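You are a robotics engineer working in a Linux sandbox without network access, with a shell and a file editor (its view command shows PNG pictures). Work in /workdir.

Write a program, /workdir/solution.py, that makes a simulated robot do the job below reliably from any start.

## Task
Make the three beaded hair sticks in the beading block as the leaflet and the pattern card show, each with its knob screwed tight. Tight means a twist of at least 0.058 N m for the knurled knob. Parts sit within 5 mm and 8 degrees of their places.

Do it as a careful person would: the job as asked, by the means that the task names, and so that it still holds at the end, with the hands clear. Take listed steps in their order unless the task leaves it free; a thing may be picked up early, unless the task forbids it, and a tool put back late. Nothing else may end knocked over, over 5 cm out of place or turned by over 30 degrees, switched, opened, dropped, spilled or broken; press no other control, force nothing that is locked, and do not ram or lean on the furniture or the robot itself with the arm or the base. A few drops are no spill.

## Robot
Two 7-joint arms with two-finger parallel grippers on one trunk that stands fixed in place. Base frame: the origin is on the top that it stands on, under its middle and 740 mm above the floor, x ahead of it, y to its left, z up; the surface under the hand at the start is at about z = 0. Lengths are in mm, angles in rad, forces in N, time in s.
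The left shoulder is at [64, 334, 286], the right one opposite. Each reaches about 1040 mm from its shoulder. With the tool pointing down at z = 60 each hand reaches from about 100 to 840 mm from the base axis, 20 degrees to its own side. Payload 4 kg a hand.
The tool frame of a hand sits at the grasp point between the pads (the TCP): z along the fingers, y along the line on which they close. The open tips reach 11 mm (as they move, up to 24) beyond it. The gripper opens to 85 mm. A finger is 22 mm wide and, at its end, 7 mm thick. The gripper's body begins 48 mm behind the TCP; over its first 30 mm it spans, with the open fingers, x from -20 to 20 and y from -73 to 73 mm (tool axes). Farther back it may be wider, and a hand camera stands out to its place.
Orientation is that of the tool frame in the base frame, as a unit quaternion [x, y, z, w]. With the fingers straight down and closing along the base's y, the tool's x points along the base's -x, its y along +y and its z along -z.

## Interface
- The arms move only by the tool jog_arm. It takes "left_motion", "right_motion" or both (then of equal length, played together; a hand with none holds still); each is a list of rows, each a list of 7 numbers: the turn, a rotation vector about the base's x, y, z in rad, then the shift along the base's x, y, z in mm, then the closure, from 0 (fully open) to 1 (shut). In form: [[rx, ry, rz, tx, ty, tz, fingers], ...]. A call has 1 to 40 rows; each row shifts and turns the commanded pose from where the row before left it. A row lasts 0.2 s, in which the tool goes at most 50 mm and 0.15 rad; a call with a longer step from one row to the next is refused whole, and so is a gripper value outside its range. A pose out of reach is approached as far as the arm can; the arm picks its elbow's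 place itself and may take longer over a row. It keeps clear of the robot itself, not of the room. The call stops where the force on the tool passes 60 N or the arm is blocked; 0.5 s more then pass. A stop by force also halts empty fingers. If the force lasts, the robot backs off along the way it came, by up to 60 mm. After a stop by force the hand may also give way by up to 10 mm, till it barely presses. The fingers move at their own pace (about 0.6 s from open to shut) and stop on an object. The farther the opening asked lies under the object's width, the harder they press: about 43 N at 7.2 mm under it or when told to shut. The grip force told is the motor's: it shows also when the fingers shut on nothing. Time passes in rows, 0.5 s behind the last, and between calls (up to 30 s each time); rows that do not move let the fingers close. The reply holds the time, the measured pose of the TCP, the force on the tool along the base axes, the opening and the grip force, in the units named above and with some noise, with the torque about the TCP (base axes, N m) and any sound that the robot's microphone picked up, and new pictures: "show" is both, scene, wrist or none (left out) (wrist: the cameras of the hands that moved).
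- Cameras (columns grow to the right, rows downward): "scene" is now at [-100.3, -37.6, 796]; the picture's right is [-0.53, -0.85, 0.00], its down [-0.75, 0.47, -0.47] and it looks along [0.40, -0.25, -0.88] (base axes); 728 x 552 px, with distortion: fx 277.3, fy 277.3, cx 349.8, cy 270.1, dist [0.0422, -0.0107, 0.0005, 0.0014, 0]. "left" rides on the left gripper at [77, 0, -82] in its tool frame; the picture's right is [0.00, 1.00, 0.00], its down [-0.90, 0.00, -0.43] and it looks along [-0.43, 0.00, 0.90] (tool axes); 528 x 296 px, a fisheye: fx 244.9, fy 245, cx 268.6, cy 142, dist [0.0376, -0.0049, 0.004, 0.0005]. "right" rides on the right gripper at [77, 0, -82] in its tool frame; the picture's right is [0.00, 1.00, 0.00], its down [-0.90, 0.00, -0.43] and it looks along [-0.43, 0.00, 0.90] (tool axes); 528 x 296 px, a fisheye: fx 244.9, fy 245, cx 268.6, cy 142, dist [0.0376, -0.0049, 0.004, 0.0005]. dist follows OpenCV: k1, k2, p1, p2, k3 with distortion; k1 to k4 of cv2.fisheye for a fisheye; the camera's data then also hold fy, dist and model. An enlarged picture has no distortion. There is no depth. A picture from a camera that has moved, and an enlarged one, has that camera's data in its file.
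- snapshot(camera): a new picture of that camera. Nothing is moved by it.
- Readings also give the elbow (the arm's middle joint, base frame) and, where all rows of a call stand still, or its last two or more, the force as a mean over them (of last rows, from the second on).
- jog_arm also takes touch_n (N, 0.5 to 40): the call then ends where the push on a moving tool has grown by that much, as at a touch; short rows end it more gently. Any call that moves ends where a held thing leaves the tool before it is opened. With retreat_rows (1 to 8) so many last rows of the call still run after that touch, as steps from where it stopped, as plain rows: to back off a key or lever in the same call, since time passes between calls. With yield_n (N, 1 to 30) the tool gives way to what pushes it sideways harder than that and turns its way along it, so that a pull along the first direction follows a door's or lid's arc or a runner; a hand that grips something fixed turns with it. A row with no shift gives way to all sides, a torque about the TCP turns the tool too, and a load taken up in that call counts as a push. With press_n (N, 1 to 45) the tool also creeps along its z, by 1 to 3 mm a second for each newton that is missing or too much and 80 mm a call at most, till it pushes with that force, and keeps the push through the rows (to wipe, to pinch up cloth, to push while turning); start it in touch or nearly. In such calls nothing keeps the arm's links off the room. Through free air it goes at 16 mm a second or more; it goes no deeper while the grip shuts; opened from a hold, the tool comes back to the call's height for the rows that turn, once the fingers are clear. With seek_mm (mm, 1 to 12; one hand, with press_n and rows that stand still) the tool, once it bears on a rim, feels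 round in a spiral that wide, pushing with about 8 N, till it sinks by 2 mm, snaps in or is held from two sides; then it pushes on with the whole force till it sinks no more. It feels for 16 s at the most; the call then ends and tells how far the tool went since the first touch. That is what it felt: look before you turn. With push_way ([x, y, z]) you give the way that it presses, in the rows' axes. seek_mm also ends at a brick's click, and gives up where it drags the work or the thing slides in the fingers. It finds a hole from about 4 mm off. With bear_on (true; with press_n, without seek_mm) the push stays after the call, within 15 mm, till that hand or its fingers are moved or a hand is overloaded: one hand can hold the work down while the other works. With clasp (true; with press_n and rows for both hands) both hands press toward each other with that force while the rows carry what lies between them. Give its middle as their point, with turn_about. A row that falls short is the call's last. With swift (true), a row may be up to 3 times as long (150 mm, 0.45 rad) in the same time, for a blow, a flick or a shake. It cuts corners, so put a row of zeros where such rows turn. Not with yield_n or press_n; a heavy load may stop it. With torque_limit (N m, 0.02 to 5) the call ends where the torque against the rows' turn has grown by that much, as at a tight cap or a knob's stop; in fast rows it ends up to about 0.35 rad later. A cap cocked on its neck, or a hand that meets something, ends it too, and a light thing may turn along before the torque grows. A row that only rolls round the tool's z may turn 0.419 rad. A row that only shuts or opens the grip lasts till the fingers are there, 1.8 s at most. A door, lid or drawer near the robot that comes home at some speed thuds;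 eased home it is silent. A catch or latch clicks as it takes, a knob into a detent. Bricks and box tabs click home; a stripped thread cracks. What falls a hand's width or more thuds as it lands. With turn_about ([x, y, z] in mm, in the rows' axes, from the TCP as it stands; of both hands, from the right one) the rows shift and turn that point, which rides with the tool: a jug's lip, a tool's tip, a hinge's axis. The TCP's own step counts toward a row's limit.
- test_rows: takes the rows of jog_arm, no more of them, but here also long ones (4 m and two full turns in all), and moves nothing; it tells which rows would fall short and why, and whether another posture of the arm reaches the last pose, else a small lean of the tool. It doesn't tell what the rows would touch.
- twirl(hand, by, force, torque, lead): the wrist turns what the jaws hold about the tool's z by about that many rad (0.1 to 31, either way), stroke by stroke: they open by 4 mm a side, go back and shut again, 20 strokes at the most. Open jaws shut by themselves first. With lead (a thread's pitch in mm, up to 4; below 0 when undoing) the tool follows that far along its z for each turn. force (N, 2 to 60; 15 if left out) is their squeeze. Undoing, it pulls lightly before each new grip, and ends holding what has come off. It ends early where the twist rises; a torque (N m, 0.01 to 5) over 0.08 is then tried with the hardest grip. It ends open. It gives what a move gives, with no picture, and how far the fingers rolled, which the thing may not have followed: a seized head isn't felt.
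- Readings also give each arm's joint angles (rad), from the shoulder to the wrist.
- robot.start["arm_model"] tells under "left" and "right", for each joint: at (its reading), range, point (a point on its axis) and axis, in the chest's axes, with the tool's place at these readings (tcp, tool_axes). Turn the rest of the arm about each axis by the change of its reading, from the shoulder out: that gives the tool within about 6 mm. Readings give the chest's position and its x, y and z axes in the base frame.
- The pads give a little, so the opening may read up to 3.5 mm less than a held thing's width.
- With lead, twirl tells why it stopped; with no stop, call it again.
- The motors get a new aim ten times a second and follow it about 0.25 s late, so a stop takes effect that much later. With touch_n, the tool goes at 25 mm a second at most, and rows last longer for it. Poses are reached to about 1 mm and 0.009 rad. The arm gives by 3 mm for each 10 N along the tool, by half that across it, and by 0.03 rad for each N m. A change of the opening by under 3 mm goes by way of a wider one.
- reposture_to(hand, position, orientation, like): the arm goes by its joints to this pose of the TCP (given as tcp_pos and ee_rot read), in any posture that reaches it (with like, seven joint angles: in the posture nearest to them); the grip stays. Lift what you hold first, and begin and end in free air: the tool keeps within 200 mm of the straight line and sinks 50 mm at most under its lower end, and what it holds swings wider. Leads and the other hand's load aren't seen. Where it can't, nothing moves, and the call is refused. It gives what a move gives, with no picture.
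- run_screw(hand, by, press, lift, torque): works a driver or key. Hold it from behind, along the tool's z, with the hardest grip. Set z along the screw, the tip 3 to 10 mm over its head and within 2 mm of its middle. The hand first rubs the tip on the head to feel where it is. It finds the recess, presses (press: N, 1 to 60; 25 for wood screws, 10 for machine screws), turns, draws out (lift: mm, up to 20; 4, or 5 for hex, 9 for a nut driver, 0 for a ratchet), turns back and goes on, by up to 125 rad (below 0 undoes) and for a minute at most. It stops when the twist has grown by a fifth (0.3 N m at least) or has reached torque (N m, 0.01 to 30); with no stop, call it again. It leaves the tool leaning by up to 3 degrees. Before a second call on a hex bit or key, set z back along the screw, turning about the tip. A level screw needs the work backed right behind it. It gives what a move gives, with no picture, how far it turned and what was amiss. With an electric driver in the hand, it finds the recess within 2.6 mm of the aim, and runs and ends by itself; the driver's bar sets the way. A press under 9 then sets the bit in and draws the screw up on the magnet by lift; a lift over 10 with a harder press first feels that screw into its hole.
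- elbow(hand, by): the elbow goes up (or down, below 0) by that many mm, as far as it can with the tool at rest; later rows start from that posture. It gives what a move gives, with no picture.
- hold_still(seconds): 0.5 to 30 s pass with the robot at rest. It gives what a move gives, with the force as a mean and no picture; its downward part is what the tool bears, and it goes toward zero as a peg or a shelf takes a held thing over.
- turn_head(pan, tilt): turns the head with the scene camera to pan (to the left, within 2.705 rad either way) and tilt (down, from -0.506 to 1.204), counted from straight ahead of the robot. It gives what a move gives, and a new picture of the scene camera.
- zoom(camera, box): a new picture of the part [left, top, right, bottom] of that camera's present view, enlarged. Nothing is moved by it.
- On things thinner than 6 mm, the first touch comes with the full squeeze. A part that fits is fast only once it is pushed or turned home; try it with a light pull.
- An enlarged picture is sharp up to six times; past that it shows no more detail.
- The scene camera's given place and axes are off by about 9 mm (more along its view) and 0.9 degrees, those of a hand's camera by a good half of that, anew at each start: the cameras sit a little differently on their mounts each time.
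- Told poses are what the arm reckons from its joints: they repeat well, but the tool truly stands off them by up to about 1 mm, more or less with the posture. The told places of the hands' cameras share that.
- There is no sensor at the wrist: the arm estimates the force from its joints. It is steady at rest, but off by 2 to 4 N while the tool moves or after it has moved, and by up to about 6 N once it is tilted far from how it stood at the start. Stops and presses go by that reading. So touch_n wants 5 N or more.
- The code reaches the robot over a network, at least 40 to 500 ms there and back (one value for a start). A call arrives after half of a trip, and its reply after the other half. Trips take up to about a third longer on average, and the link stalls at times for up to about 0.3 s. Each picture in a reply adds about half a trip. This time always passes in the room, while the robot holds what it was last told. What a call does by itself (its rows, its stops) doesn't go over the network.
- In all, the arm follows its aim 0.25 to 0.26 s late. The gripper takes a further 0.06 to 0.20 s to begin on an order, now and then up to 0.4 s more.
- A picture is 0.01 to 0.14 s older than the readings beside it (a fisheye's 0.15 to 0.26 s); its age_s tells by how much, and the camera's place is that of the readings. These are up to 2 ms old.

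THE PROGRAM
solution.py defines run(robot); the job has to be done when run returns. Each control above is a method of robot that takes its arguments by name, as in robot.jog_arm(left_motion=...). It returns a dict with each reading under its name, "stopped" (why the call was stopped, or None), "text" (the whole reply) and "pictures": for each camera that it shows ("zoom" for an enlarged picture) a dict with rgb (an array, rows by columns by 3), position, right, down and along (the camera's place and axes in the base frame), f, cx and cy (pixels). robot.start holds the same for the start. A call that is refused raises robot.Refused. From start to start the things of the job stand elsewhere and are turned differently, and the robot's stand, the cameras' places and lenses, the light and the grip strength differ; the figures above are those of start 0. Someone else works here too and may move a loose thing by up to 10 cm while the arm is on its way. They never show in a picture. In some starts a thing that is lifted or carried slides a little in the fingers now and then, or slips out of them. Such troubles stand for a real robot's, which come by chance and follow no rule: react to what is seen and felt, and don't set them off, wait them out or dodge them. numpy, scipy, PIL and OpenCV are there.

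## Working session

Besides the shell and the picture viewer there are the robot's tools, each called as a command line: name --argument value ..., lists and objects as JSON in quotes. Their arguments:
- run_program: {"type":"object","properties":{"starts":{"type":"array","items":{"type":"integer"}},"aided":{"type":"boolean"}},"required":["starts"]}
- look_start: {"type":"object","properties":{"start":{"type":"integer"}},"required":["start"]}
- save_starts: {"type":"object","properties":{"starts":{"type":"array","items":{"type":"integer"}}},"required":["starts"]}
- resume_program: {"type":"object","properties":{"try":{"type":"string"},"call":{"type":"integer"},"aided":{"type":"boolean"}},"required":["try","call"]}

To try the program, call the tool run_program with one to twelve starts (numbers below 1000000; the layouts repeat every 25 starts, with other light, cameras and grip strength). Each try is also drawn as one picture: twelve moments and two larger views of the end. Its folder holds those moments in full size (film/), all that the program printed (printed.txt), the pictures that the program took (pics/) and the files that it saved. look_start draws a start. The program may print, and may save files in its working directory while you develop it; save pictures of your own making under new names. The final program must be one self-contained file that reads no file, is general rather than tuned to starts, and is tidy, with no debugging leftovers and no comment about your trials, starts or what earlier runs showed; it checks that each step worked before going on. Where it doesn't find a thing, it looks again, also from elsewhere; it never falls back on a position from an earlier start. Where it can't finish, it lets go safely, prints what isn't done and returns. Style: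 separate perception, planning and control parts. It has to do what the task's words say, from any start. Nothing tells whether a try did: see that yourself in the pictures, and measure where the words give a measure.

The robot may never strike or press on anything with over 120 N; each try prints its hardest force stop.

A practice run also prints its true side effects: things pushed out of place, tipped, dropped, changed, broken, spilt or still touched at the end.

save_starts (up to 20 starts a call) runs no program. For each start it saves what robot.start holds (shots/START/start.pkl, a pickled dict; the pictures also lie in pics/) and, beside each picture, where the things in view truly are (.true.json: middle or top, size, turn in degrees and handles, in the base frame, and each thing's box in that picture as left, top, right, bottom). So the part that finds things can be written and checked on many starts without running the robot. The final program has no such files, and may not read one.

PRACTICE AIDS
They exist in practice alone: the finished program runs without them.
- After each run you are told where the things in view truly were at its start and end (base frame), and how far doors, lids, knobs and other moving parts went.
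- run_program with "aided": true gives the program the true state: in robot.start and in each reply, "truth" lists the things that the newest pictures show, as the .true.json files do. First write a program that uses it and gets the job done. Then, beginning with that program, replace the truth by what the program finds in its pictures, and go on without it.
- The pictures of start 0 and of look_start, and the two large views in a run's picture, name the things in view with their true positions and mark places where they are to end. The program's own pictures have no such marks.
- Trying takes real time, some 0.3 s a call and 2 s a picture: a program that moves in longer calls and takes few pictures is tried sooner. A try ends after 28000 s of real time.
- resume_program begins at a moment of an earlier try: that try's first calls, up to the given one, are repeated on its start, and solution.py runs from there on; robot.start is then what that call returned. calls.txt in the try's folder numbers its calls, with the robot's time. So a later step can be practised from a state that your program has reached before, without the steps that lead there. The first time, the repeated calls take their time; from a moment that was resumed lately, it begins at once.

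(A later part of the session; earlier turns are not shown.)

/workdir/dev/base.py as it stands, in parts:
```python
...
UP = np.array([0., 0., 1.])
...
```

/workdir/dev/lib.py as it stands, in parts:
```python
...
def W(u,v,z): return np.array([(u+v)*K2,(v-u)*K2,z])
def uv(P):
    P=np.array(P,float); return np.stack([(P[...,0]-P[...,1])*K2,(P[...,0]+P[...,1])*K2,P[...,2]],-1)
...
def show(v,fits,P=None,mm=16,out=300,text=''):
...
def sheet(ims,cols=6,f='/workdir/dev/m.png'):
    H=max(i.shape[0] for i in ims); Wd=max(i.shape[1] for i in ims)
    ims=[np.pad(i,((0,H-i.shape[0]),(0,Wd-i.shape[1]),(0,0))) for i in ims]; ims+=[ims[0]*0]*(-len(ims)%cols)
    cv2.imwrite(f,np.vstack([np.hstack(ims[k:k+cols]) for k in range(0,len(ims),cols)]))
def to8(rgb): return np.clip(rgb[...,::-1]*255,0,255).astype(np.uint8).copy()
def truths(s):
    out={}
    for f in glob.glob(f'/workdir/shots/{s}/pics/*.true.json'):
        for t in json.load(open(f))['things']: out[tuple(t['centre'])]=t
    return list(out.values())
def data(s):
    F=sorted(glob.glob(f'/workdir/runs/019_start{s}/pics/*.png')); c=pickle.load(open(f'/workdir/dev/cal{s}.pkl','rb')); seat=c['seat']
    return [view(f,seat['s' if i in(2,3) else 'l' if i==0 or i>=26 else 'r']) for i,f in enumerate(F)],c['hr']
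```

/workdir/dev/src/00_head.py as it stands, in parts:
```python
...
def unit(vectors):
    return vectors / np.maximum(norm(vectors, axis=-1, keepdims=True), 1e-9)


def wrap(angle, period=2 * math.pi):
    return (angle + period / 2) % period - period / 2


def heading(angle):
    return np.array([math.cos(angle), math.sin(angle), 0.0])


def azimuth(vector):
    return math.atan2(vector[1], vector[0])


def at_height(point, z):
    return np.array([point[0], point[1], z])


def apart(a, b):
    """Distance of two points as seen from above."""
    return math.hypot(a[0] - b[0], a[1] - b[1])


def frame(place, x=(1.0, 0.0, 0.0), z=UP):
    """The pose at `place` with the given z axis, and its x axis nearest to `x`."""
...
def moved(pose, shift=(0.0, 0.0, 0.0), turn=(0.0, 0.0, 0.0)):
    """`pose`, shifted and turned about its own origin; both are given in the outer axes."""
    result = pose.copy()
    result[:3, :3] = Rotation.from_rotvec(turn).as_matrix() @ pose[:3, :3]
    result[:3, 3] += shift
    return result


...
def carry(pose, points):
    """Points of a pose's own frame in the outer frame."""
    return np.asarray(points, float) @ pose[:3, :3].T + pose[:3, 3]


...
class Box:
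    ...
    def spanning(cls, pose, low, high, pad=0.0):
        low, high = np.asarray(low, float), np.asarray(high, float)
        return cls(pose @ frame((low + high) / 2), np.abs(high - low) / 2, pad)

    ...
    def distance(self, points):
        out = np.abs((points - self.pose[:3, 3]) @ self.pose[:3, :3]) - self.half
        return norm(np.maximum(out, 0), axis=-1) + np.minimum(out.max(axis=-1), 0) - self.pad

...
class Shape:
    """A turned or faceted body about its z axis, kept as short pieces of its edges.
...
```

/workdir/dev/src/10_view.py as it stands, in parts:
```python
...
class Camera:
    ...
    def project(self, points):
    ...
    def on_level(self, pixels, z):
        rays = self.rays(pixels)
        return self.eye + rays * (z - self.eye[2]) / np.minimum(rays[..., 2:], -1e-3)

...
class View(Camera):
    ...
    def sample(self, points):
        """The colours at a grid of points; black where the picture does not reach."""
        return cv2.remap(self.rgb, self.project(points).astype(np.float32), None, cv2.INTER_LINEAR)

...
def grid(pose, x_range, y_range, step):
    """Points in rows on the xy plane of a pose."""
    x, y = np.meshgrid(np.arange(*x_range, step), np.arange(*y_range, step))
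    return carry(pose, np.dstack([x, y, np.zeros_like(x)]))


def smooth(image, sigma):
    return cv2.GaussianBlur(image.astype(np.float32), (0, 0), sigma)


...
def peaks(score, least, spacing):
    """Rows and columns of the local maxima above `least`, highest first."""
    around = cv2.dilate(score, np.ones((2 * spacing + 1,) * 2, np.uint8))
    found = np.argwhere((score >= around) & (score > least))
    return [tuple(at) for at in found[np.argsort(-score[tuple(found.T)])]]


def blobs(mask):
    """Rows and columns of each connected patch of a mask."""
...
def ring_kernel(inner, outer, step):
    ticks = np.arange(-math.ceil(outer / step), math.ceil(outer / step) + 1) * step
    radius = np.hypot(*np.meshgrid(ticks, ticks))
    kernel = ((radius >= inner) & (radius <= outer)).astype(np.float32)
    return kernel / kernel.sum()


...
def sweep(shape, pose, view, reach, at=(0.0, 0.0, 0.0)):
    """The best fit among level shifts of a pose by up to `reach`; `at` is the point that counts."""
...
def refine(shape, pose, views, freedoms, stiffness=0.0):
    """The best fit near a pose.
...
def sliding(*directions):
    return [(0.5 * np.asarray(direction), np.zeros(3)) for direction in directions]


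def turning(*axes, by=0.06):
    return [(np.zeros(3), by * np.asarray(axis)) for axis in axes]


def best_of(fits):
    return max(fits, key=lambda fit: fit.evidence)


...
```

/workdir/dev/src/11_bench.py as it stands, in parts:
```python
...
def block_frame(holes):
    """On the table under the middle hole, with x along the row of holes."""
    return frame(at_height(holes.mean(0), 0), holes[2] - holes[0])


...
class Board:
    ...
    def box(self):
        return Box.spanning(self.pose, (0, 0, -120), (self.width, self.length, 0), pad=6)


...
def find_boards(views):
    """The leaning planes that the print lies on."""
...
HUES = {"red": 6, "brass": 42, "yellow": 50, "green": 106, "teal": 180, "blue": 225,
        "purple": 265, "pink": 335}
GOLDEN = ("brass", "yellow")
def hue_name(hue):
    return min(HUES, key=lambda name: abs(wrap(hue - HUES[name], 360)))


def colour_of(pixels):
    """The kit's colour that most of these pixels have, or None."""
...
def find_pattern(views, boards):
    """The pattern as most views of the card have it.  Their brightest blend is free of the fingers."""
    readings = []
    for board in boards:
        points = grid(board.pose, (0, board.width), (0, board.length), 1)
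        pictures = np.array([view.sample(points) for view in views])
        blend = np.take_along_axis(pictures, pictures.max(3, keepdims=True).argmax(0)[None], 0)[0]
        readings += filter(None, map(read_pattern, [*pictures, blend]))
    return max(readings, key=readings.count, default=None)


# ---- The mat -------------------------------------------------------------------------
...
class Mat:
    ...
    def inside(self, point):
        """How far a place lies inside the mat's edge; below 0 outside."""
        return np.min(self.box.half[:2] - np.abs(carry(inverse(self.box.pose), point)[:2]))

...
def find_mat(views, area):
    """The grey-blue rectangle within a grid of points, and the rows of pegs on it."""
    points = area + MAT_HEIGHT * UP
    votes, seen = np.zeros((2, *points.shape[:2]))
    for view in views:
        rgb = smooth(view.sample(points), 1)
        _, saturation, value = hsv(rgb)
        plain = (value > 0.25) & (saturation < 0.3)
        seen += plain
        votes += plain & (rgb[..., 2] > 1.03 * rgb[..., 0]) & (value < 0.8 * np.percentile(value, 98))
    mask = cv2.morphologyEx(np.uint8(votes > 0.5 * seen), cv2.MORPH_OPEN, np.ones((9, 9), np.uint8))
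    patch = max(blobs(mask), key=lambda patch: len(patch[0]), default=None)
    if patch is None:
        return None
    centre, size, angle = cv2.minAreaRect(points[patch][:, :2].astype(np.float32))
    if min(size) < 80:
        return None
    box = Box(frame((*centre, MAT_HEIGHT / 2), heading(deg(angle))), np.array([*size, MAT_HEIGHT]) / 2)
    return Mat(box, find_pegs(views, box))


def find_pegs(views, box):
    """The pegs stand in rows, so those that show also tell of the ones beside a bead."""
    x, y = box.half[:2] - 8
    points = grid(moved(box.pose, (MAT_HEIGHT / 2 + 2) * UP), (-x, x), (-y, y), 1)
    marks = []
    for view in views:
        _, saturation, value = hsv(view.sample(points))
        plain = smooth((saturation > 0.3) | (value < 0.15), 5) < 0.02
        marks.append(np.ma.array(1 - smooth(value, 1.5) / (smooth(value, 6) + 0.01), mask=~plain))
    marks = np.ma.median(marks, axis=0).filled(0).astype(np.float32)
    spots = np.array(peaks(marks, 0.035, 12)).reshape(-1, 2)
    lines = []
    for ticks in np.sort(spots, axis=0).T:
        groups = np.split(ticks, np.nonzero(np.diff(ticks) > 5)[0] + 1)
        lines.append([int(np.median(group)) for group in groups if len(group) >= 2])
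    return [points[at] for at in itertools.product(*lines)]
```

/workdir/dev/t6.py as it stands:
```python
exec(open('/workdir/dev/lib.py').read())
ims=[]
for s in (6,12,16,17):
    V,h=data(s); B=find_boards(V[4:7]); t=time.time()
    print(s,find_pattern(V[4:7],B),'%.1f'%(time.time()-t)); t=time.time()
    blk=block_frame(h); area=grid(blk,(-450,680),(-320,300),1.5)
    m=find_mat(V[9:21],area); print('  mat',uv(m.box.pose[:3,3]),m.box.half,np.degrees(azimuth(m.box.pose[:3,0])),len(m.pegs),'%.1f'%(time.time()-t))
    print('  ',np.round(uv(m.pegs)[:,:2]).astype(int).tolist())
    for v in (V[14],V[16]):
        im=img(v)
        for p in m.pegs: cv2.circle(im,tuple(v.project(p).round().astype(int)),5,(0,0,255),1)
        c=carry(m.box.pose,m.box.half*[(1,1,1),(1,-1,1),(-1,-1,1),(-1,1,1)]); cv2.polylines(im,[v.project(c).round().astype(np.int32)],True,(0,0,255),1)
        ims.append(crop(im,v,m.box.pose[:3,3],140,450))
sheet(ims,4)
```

View /workdir/dev/m.png

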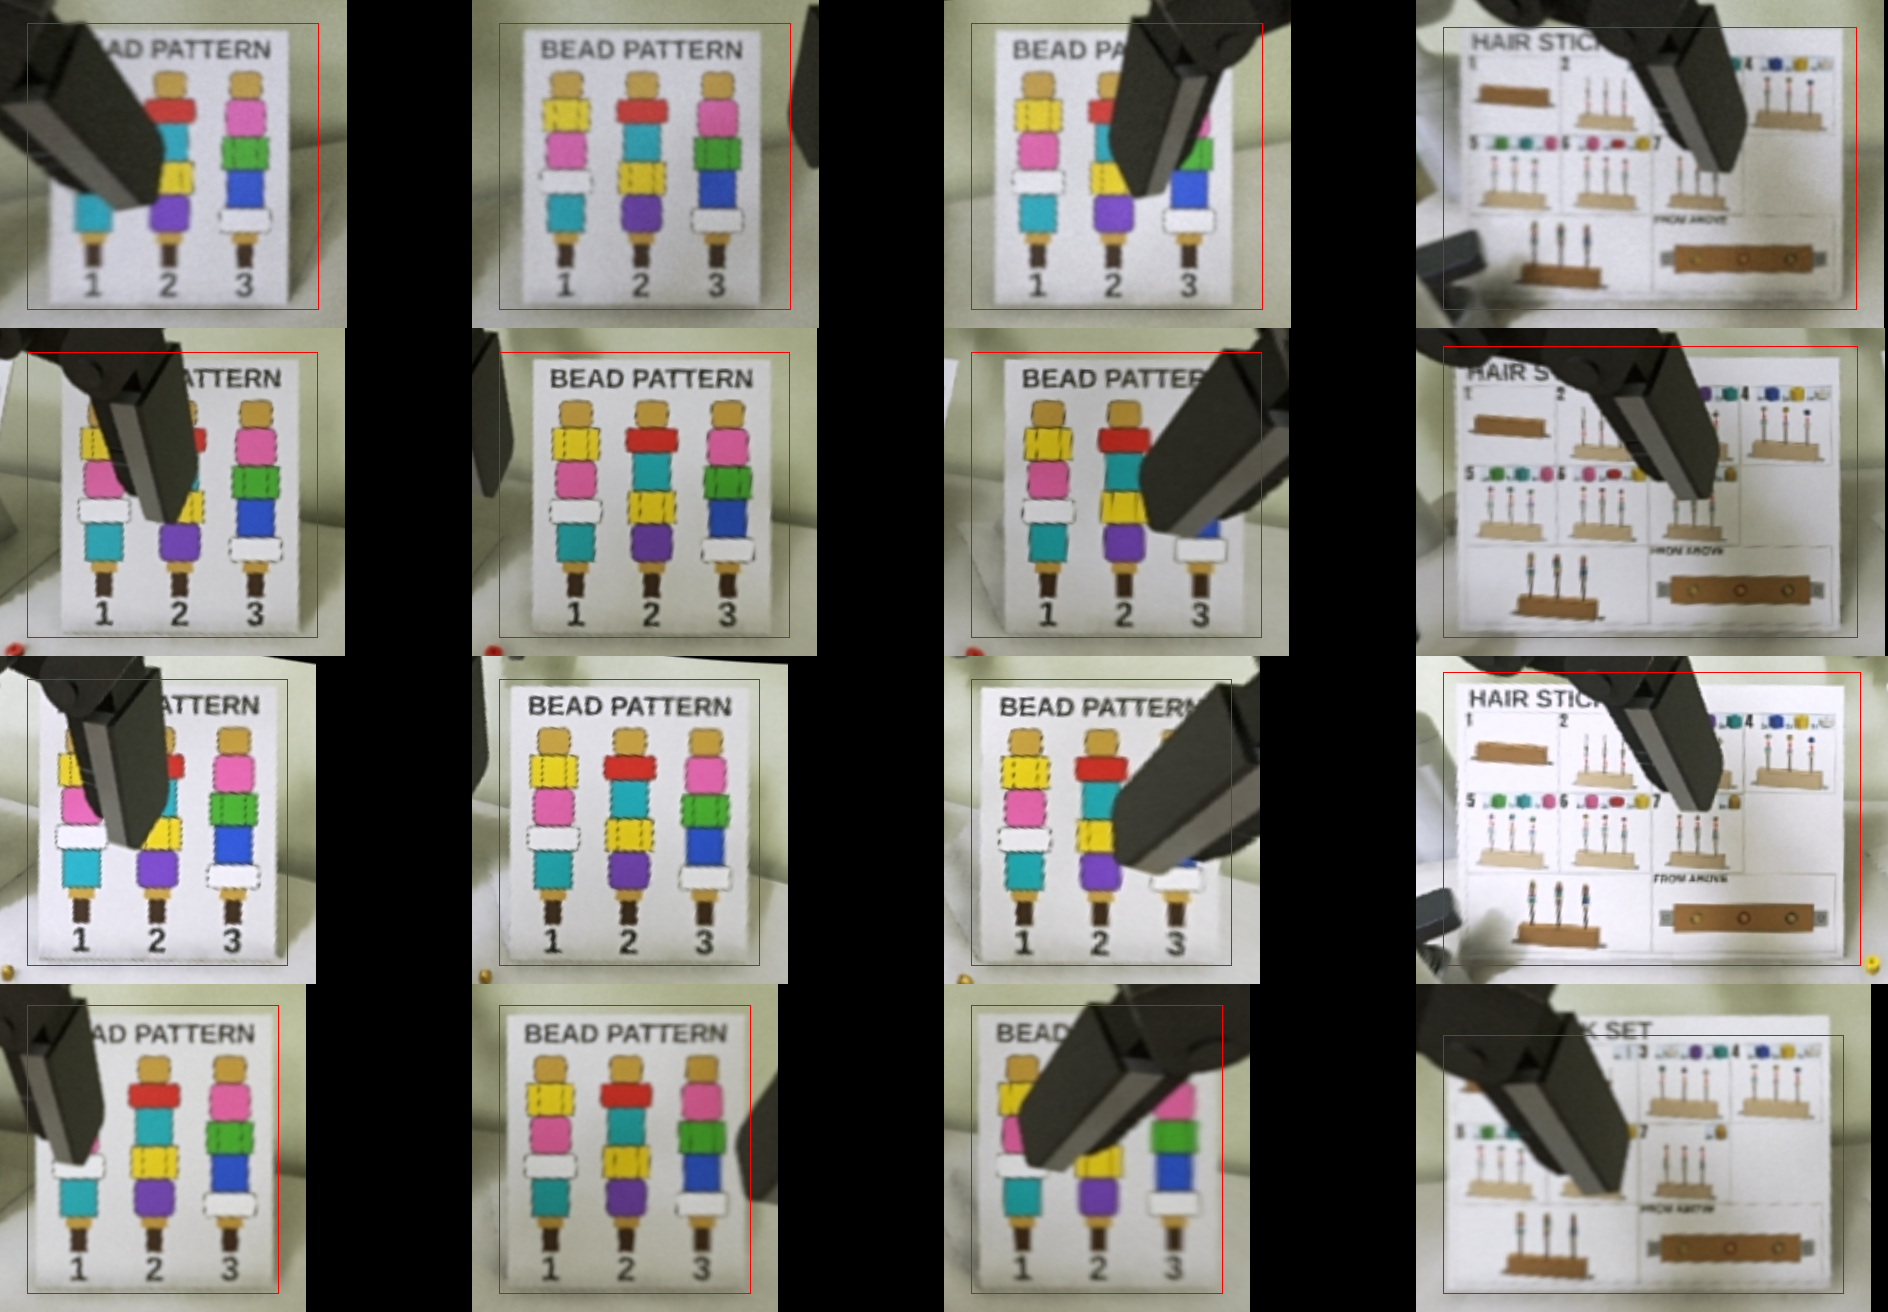

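```bash
cd /workdir; cat > dev/t7.py <<'EOF'
exec(open('/workdir/dev/lib.py').read())
ims=[]
for s in (6,12,16,17):
    V,h=data(s)
    blk=block_frame(h); area=grid(blk,(-350,680),(-320,260),1.7)+8*UP
    P=np.array([v.sample(area) for v in V[9:21] if v.fisheye]); m=np.ma.median(np.ma.array(P,mask=np.repeat(P.max(3,keepdims=True)<.25,3,3)),axis=0).filled(0).astype(np.float32)
    L=np.log(smooth(m,1)+.02); ims.append(to8(m)[::-1]); br=L[...,2]-L[...,0]
    ims.append(to8(np.dstack([.5+br*3]*3))[::-1])
    f=L[...,2]-L[...,0]-.3*L[...,1]; ims.append(to8(np.dstack([.3+f*2]*3))[::-1])
sheet(ims,3)
EOF
python3 dev/t7.py
```

```text
(no output)
```

View /workdir/dev/m.png

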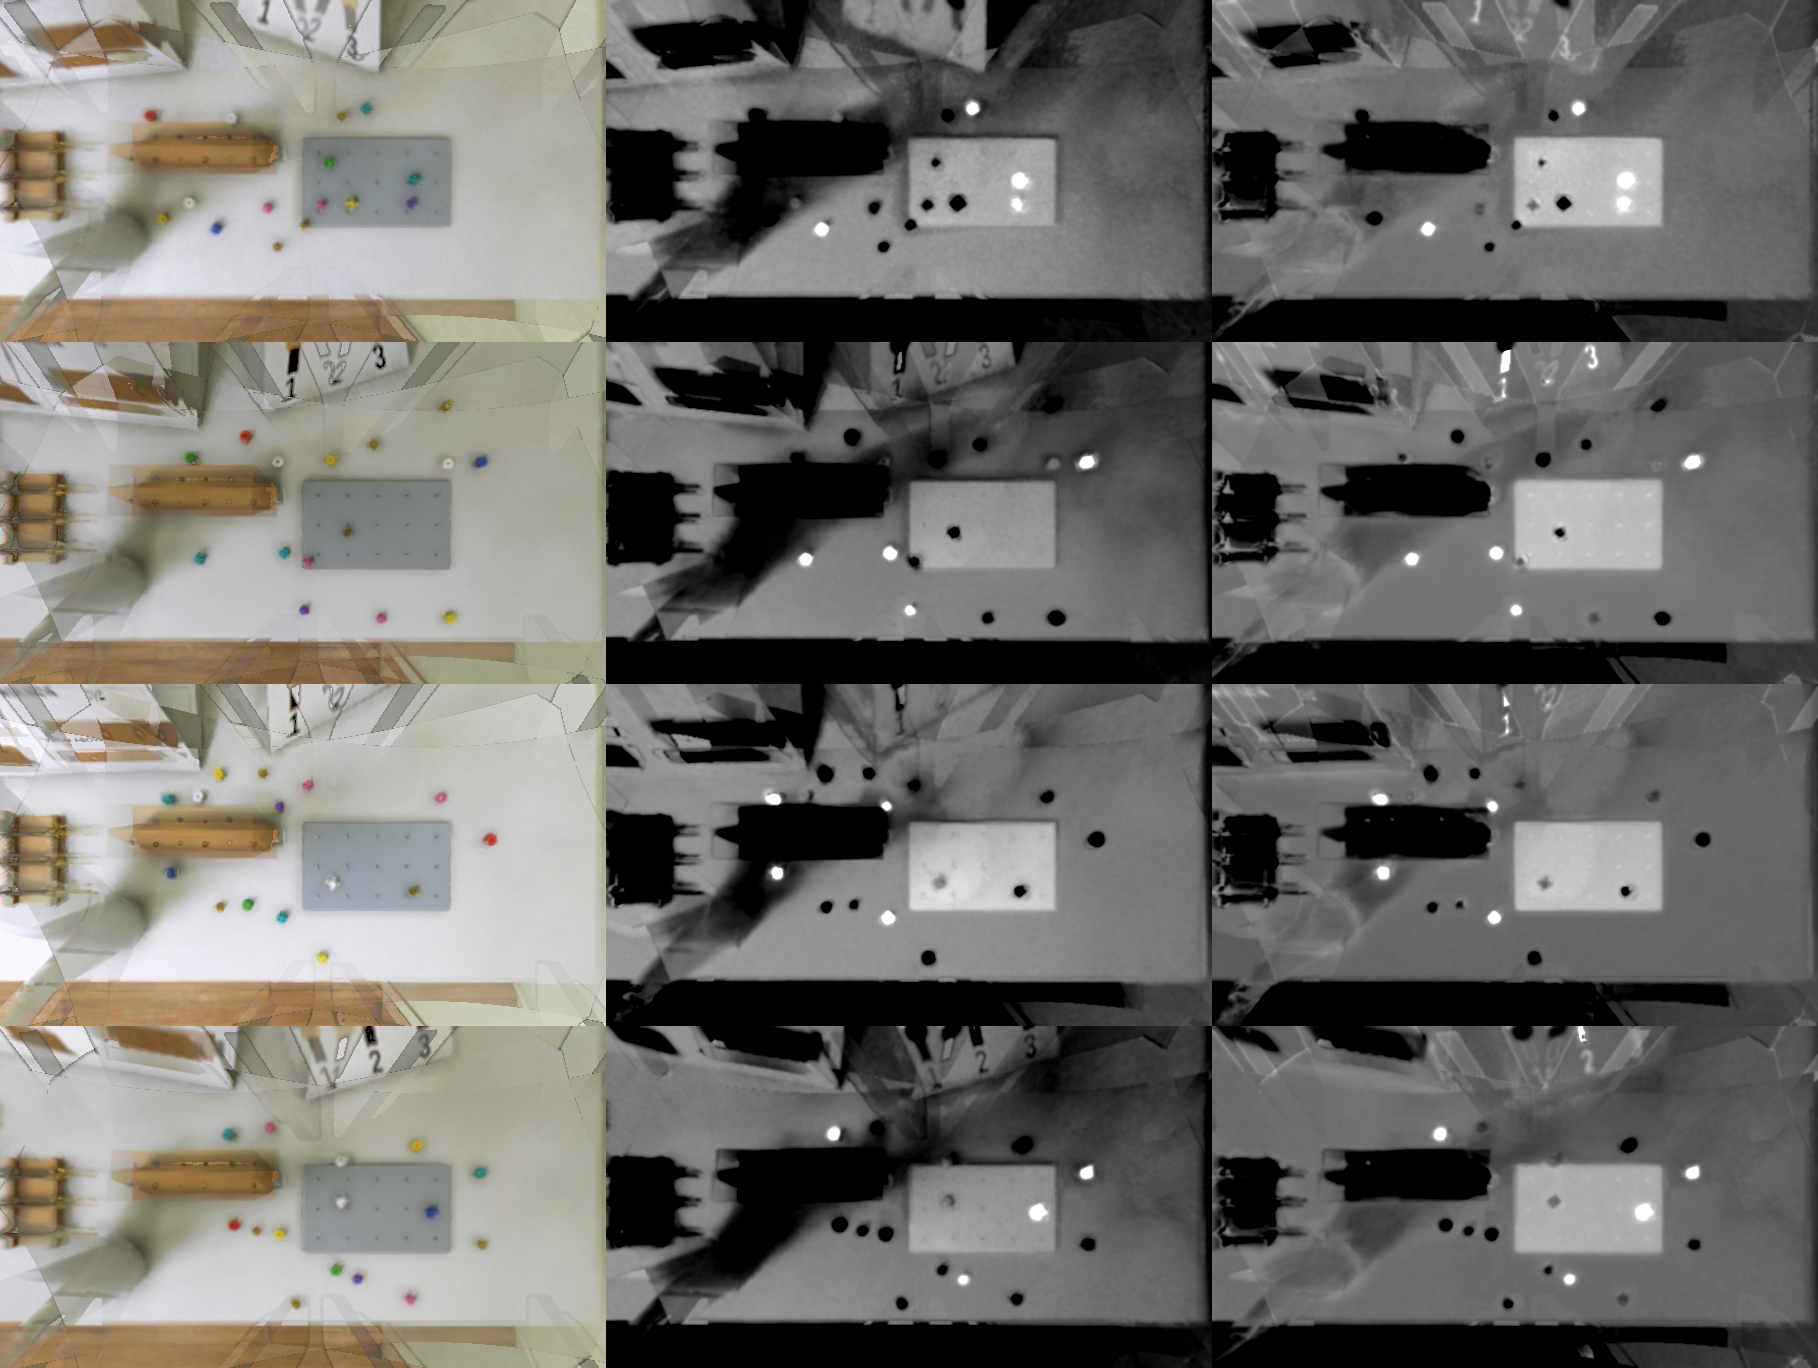

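```bash
cd /workdir; python3 - <<'EOF'
s=open('dev/src/11_bench.py').read()
a=s.index("    votes, seen = np.zeros((2, *points.shape[:2]))"); b=s.index("    patch = max(blobs(mask)")
s=s[:a]+'''    pictures = np.array([view.sample(points) for view in views])
    blueness = np.log(pictures + 0.02) @ (-1, -0.3, 1)
    blueness = np.ma.median(np.ma.array(blueness, mask=pictures.max(3) < 0.25), axis=0)
    mask = np.uint8(smooth((blueness - np.ma.median(blueness)).filled(0), 1) > 0.12)
    mask = cv2.morphologyEx(mask, cv2.MORPH_OPEN, np.ones((17, 17), np.uint8))
'''+s[b:]
s=s.replace("""    spots = np.array(peaks(marks, 0.035, 12)).reshape(-1, 2)
""","""    spots = peaks(marks, 0.02, 15)
    least = 0.5 * np.median([0, *(marks[at] for at in spots[:9])])
    spots = np.array([at for at in spots if marks[at] > least], int).reshape(-1, 2)
""")
s=s.replace("mask=~plain))\n","mask=~plain))\n")
s=s.replace("x, y = box.half[:2] - 8","x, y = box.half[:2] - 4")
s=s.replace("np.array([*size, MAT_HEIGHT]) / 2)","np.array([*size, MAT_HEIGHT]) / 2 + (1, 1, 0))")
open('dev/src/11_bench.py','w').write(s)
EOF
cat > dev/src/12_parts.py <<'EOF'


# ---- Beads and knobs -----------------------------------------------------------------

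@dataclass(eq=False)
class Part:
    """A bead or knob on the table.  `fit` is its pose, once it has been seen from near by."""
    colour: str
    place: np.ndarray
    votes: int = 1
    fit: Fit = None

    @property
    def shape(self):
        return KIT[self.colour]


def alike(colour, other):
    return colour == other or (colour in GOLDEN and other in GOLDEN)


def in_plain_sight(eye, point, solids):
    way = point + np.linspace(0.01, 0.85, 60)[:, None] * (eye - point)
    return all(solid.distance(way).min() > 0 for solid in solids)


def coloured_spots(rgb, step):
    """Colour and pixels of each patch that has a part's size."""
    hue, saturation, value = hsv(smooth(rgb, 0.7))
    for names in [GOLDEN] + [(name,) for name in HUES if name not in GOLDEN]:
        golden = names == GOLDEN
        off = np.abs(wrap(hue - np.mean([HUES[name] for name in names]), 360))
        mask = (off < (11 if golden else 15)) & (saturation > (0.42 if golden else 0.3)) & (value > 0.15)
        mask = cv2.morphologyEx(np.uint8(mask), cv2.MORPH_CLOSE, np.ones((3, 3), np.uint8))
        for patch in blobs(mask):
            sides = sorted(cv2.minAreaRect(np.column_stack(patch).astype(np.float32) * step)[1])
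            if 70 < len(patch[0]) * step ** 2 < 650 and sides[0] > 8 and sides[1] < 36:
                yield hue_name(np.median(hue[patch])) if golden else names[0], patch


def white_spots(rgb, step, on_mat):
    """A white bead shows as a dark hole in an evenly bright ring."""
    _, saturation, value = hsv(rgb)
    ring = ring_kernel(4.5, 7, step)
    level, tint = (cv2.filter2D(channel, -1, ring) for channel in (value, saturation))
    uneven = np.sqrt(np.maximum(cv2.filter2D(value ** 2, -1, ring) - level ** 2, 0))
    around = cv2.filter2D(value, -1, ring_kernel(13, 18, step))
    hole = (level - smooth(value, 1.2 / step) - uneven) / (level + 0.01)
    hole *= (tint < 0.22) & (level > 0.35) & (level > around * np.where(on_mat, 1.1, 0.92))
    return [("white", ([row], [column])) for row, column in peaks(hole, 0.07, 8)]


def spot_parts(views, area, solids, mat):
    """The parts that the views show within a grid of points, best attested first."""
    points, step = area + 10 * UP, norm(area[0, 1] - area[0, 0])
    on_mat = mat.box.distance(area) < 1 if mat else False
    groups = []
    for view in views:
        rgb = view.sample(points)
        for colour, patch in [*coloured_spots(rgb, step), *white_spots(rgb, step, on_mat)]:
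            point = points[patch].mean(0)
            if unit(view.eye - point)[2] < 0.6 or not in_plain_sight(view.eye, point, solids):
                continue
            top = (9 if colour == "white" else 7) + (MAT_HEIGHT if mat and mat.inside(point) > 0 else 0)
            point = view.on_level(view.project(point), top)
            group = next((group for group in groups
                          if alike(group[0][0], colour) and apart(group[0][1], point) < 13), None)
            if group is None:
                groups.append(group := [])
            group.append((colour, point))
    parts = []
    for group in sorted(groups, key=lambda group: (group[0][0] == "white", -len(group))):
        colours, places = zip(*group)
        part = Part(max(colours, key=colours.count), np.median(places, axis=0), len(group))
        if all(apart(part.place, other.place) > 12 for other in parts):
            parts.append(part)
    return sorted(parts, key=lambda part: -part.votes)


def resting_poses(shape, place, mat):
    """Each way that a part can rest at a place, with the freedoms that it then has."""
    depth = mat.inside(place) if mat else -100
    spins = np.arange(0, shape.pitch - 0.1, 0.2)
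    for floor in [0.0] * bool(depth < 0) + [MAT_HEIGHT] * bool(depth > -6):
        for spin in spins:
            yield frame(at_height(place, floor + shape.height / 2), heading(spin)), LEVEL + turning(UP)
        for way in np.arange(0, math.pi * (2 if shape.has_top else 1), 0.2):
            yield frame(at_height(place, floor + shape.width / 2), UP, heading(way)), LEVEL + turning(UP)
    if -shape.radius - 3 < depth < 4:
        inward = mat.inward(place)
        for slope, spin in itertools.product((0.35, 0.6, 0.85), spins):
            height = shape.width / 2 * math.sin(slope) + shape.height / 2 * math.cos(slope)
            hinge = np.cross(inward, UP)
            pose = moved(frame(at_height(place, height), heading(spin)), turn=hinge * slope)
            yield pose, LEVEL + turning(hinge) + sliding(UP) + turning(pose[:3, 2]) * (not shape.is_round)


def locate(shape, guesses, views, reach):
    """The best fit to all views, from pairs of a rough pose and its freedoms."""
    rough = []
    for pose, freedoms in guesses:
        pose = sweep(shape, pose, views[-1], reach).pose
        rough.append((sum(sweep(shape, pose, view, 1).evidence for view in views), pose, freedoms))
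    rough.sort(key=lambda entry: -entry[0])
    return best_of(refine(shape, pose, views, freedoms) for _, pose, freedoms in rough[:5])


def colour_at(view, place, radius=5.0):
    disc = grid(frame(place, view.pose[:3, 0], view.eye - place), (-radius, radius), (-radius, radius), 0.5)
    return colour_of(view.sample(disc))


def measure_part(part, views, mat):
    """The part's colour and pose from close views, or None if it is not at its place."""
    fits = {colour: locate(KIT[colour], resting_poses(KIT[colour], part.place, mat), views,
                           3 if part.fit else 7)
            for colour in KIT if colour == part.colour or (alike(colour, part.colour) and not part.fit)}
    colour = max(fits, key=lambda name: fits[name].evidence + 4 * (name == part.colour))
    fit = fits[colour]
    seen = [colour_at(view, fit.place, 7.0) for view in views]
    if fit.quality < 0.36 or not any(alike(colour, name) for name in seen):
        return None
    return Part(colour, fit.place, part.votes, fit)


def measure_held(shape, expected, tool, view):
    """A held part's pose in the tool's frame.  Between the pads it can only slide and swing."""
    pose = tool @ expected
    ahead, hinge = unit(np.cross(tool[:3, 1], pose[:3, 2])), tool[:3, 1]
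    slides = [moved(pose, ahead * k, hinge * swing) for k in np.arange(-7, 7.1, 0.5) for swing in (0, -0.2, 0.2)]
    rough = max(slides, key=lambda trial: sweep(shape, trial, view, 0).evidence - 0.5 * norm(trial - pose))
    fit = refine(shape, rough, [view], sliding(ahead, hinge) + turning(hinge), stiffness=0.3)
    return Fit(shape, inverse(tool) @ fit.pose, fit.found, fit.sought)


# ---- Sticks --------------------------------------------------------------------------

def line_kernel(start, end, flank, way, step):
    """Mean along a line from `start` to `end` less the mean of two lines beside it."""
    half = math.ceil(max(abs(start), abs(end)) / step) + 6
    kernel = np.zeros((2 * half + 1,) * 2, np.float32)
    along = np.arange(start, end, step / 2)
    for side, weight in ((0, 1.0), (-flank, -0.5), (flank, -0.5)):
        x, y = (np.outer(along, heading(way)) + side * heading(way + math.pi / 2)).T[:2] / step
        np.add.at(kernel, (np.round(y).astype(int) + half, np.round(x).astype(int) + half), weight / len(along))
    return kernel


def spot_sticks(view, area):
    """Rough poses of the lying sticks: a dark line that goes on as a golden one."""
    points, step = area + 14 * UP, norm(area[0, 1] - area[0, 0])
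    hue, saturation, value = hsv(view.sample(points))
    dark, gold = -np.log(value + 0.1), saturation * (np.abs(hue - 45) < 20) * (value > 0.2)
    ways = np.arange(0, 2 * math.pi, deg(4))
    scores = np.array([np.minimum(cv2.filter2D(dark, -1, line_kernel(-95, -8, 8, way, step)) / 2,
                                  cv2.filter2D(gold, -1, line_kernel(-6, TIP, 8, way, step)))
                       for way in ways])
    row = frame((0, 0, 0), area[0, 1] - area[0, 0])
    sticks = []
    for at in peaks(scores.max(0), 0.1, 8):
        pose = frame(points[at], UP, carry(row, heading(ways[scores[:, at[0], at[1]].argmax()])))
        if all(stick_box(other).distance(pose[:3, 3]) > 8 for other in sticks):
            sticks.append(pose)
    return sticks


def stick_box(pose, radius=COLLAR):
    return Box.rod(*carry(pose, [(0, 0, POINT), (0, 0, TIP)]), radius)


def measure_stick(rough, seen_from, views):
    """A lying stick's pose, in its cradle or on the table, or None if it is not there."""
    sight, across = rough[:3, 3] - seen_from, np.cross(UP, rough[:3, 2])
    guesses = []
    for height, swing in itertools.product((20.0, 14.0, COLLAR), np.arange(-0.06, 0.07, 0.02)):
        pose = moved(rough, sight * (height - rough[2, 3]) / sight[2], swing * UP)
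        guesses.append((pose, LEVEL + sliding(UP) + turning(UP, across, by=0.015)))
    fit = locate(STICK, guesses, views, 8)
    return fit.pose if fit.quality > 0.3 else None


def measure_held_stick(expected, tool, views):
    """A held stick's pose in the tool's frame."""
    pose = tool @ expected
    along, hinge = pose[:3, 2], tool[:3, 1]
    across = np.cross(hinge, along)
    slides = [moved(pose, along * k + across * m, hinge * swing)
              for k in np.arange(-9, 9.1, 1.5) for m in (0, -3, 3) for swing in np.arange(-0.18, 0.19, 0.045)]
    slides.sort(key=lambda trial: norm(trial - pose) - sum(sweep(STICK, trial, view, 0).evidence for view in views))
    freedoms = sliding(along, across, hinge) + turning(hinge, across, by=0.012)
    fit = best_of(refine(STICK, trial, views, freedoms, stiffness=0.3) for trial in [pose, *slides[:3]])
    return Fit(STICK, inverse(tool) @ fit.pose, fit.found, fit.sought)


def tip_height(hole):
    return hole[2] - HOLE_DEPTH + TIP - POINT


def measure_tip(view, hole, bare):
    """The tip of the stick that stands loosely in a hole, with `bare` mm of its pin showing."""
    pin = Shape([(radius, z - TIP) for radius, z in [(PIN_END[0][0], TIP - min(bare, 25)), *PIN_END]])
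    place = at_height(hole, tip_height(hole))
    for reach in (8, 1.5):
        place = sweep(pin, frame(place, z=place - hole), view, reach).place
    fit = refine(pin, frame(place, z=place - hole), [view], LEVEL)
    golden = colour_at(view, fit.place - 3 * UP, 1.5) in GOLDEN
    return fit.place if fit.quality > 0.38 and golden else None
EOF
python3 dev/t6.py; cat > dev/t8.py <<'EOF'
exec(open('/workdir/dev/lib.py').read())
ims=[]
for s in (6,12,16,17):
    V,h=data(s); B=find_boards(V[4:7])
    blk=block_frame(h); area=grid(blk,(-450,680),(-320,300),1.5)
    m=find_mat([v for v in V[9:21] if v.fisheye],area); t=time.time()
    st=spot_sticks(V[18],grid(blk,(-450,-50),(-200,200),2)); print(s,'sticks',[(np.round(uv(p[:3,3])[:2]).tolist(),round(np.degrees(azimuth(p[:3,2])))) for p in st],'%.1f'%(time.time()-t))
    for k in (26,31,32): print('    ',[(np.round(uv(p[:3,3])[:2]).tolist(),round(np.degrees(azimuth(p[:3,2])))) for p in spot_sticks(V[k],grid(blk,(-450,250),(-300,300),2))])
    t=time.time(); ms=[measure_stick(p,V[18].eye,[V[32],V[34]]) for p in st[:3]]; print('    ',[None if p is None else (uv(p[:3,3]),uv(p[:3,2])) for p in ms],'%.1f'%(time.time()-t))
    solids=[b.box() for b in B]+[Box.spanning(blk,(-110,-22,0),(110,22,50),1),Box.spanning(blk,(-132,-11,0),(132,11,5),3),Box.rod((60,-330,0),(60,-330,340),50),Box.rod((0,0,0),(0,0,800),50)]+[stick_box(p,25) for p in st[:3]]
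    t=time.time(); P=spot_parts(V[9:21],area,solids,m); T=[x for x in truths(s) if 'stick' not in x['name']]
    print('   %.1f'%(time.time()-t),len(P),[(p.colour,p.votes,min(round(apart(p.place,x['centre'])) for x in T)) for p in P])
    print('   missing',[x for x in T if min(apart(p.place,x['centre']) for p in P)>8], [uv(p.place) for p in P[15:]])
    ims.append(show(V[34],[Fit(STICK,p,0,0) for p in ms if p is not None],W(170,-60,20),100,480))
sheet(ims,4)
EOF
python3 dev/t8.py
```

```text
6 (('teal', 'white', 'pink', 'yellow'), ('purple', 'yellow', 'teal', 'red'), ('white', 'blue', 'green', 'pink')) 0.2
  mat [719.11 -89.83   4.  ] [ 76.  125.5   4. ] 44.959129333496094 16 0.6
   [[820, -139], [820, -120], [820, -89], [820, -40], [785, -139], [785, -120], [785, -89], [785, -40], [720, -139], [720, -120], [720, -89], [720, -40], [670, -139], [670, -120], [670, -89], [670, -40]]
12 (('teal', 'white', 'pink', 'yellow'), ('purple', 'yellow', 'teal', 'red'), ('white', 'blue', 'green', 'pink')) 0.2
  mat [719.21 -91.23   4.  ] [ 75.25 124.75   4.  ] 44.964176177978516 15 0.6
   [[821, -141], [821, -91], [821, -41], [771, -141], [771, -91], [771, -41], [721, -140], [721, -90], [721, -40], [671, -140], [671, -90], [671, -40], [621, -140], [621, -90], [621, -40]]
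16 (('teal', 'white', 'pink', 'yellow'), ('purple', 'yellow', 'teal', 'red'), ('white', 'blue', 'green', 'pink')) 0.2
  mat [717.66 -91.81   4.  ] [ 75.25 124.75   4.  ] 44.59006881713867 15 0.5
   [[818, -144], [818, -94], [819, -44], [768, -143], [768, -93], [769, -43], [718, -143], [718, -93], [719, -43], [669, -143], [669, -93], [670, -43], [619, -142], [619, -92], [620, -42]]
17 (('teal', 'white', 'pink', 'yellow'), ('purple', 'yellow', 'teal', 'red'), ('white', 'blue', 'green', 'pink')) 0.2
  mat [719.61 -89.06   4.  ] [ 74.5 124.    4. ] 45.11247634887695 18 0.6
   [[820, -138], [820, -88], [820, -38], [772, -138], [772, -88], [772, -38], [722, -139], [722, -89], [722, -39], [672, -139], [672, -89], [672, -39], [665, -139], [665, -89], [665, -39], [621, -139], [621, -89], [621, -39]]
6 sticks [([298.0, 114.0], 135), ([188.0, -129.0], -45), ([190.0, -31.0], -45), ([112.0, -87.0], -137), ([186.0, -81.0], -45), ([70.0, 153.0], 139), ([38.0, 85.0], 135), ([150.0, 137.0], -73)] 0.4
     [([186.0, -31.0], -45), ([186.0, -79.0], -45), ([453.0, -302.0], -133), ([188.0, -129.0], -45), ([426.0, -6.0], -141), ([366.0, -16.0], 143), ([264.0, 116.0], 139), ([328.0, 142.0], -41), ([68.0, 85.0], 135)]
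     [([190.0, -29.0], -45), ([190.0, -127.0], -45), ([182.0, -79.0], -45), ([336.0, 180.0], -153), ([184.0, -57.0], 47), ([320.0, 104.0], 39), ([296.0, 154.0], -41), ([110.0, 101.0], -97), ([219.0, -281.0], 135), ([52.0, 85.0], 135), ([226.0, 117.0], 139), ([316.0, -194.0], 59), ([80.0, -161.0], -17), ([103.0, -279.0], 135)]
     [([188.0, -29.0], -45), ([23.0, -277.0], 143), ([176.0, -129.0], -45), ([176.0, -79.0], -45), ([112.0, -93.0], -137), ([318.0, -32.0], -137), ([86.0, -161.0], -17), ([318.0, -154.0], 51), ([106.0, 103.0], -93), ([50.0, 129.0], -97), ([40.0, 85.0], 135)]
     [None, (array([ 191.25, -128.15,   19.67]), array([ 1.  , -0.01, -0.01])), (array([190.78, -31.85,  18.22]), array([ 1.  , -0.  , -0.02]))] 1.0Traceback (most recent call last):
  File "/workdir/dev/t8.py", line 11, in <module>
    t=time.time(); P=spot_parts(V[9:21],area,solids,m); T=[x for x in truths(s) if 'stick' not in x['name']]
                     ~~~~~~~~~~^^^^^^^^^^^^^^^^^^^^^^^
  File "sol", line 757, in spot_parts
  File "sol", line 733, in coloured_spots
cv2.error: OpenCV(4.12.0) /io/opencv/modules/imgproc/src/convhull.cpp:143: error: (-215:Assertion failed) total >= 0 && (depth == CV_32F || depth == CV_32S) in function 'convexHull'
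```

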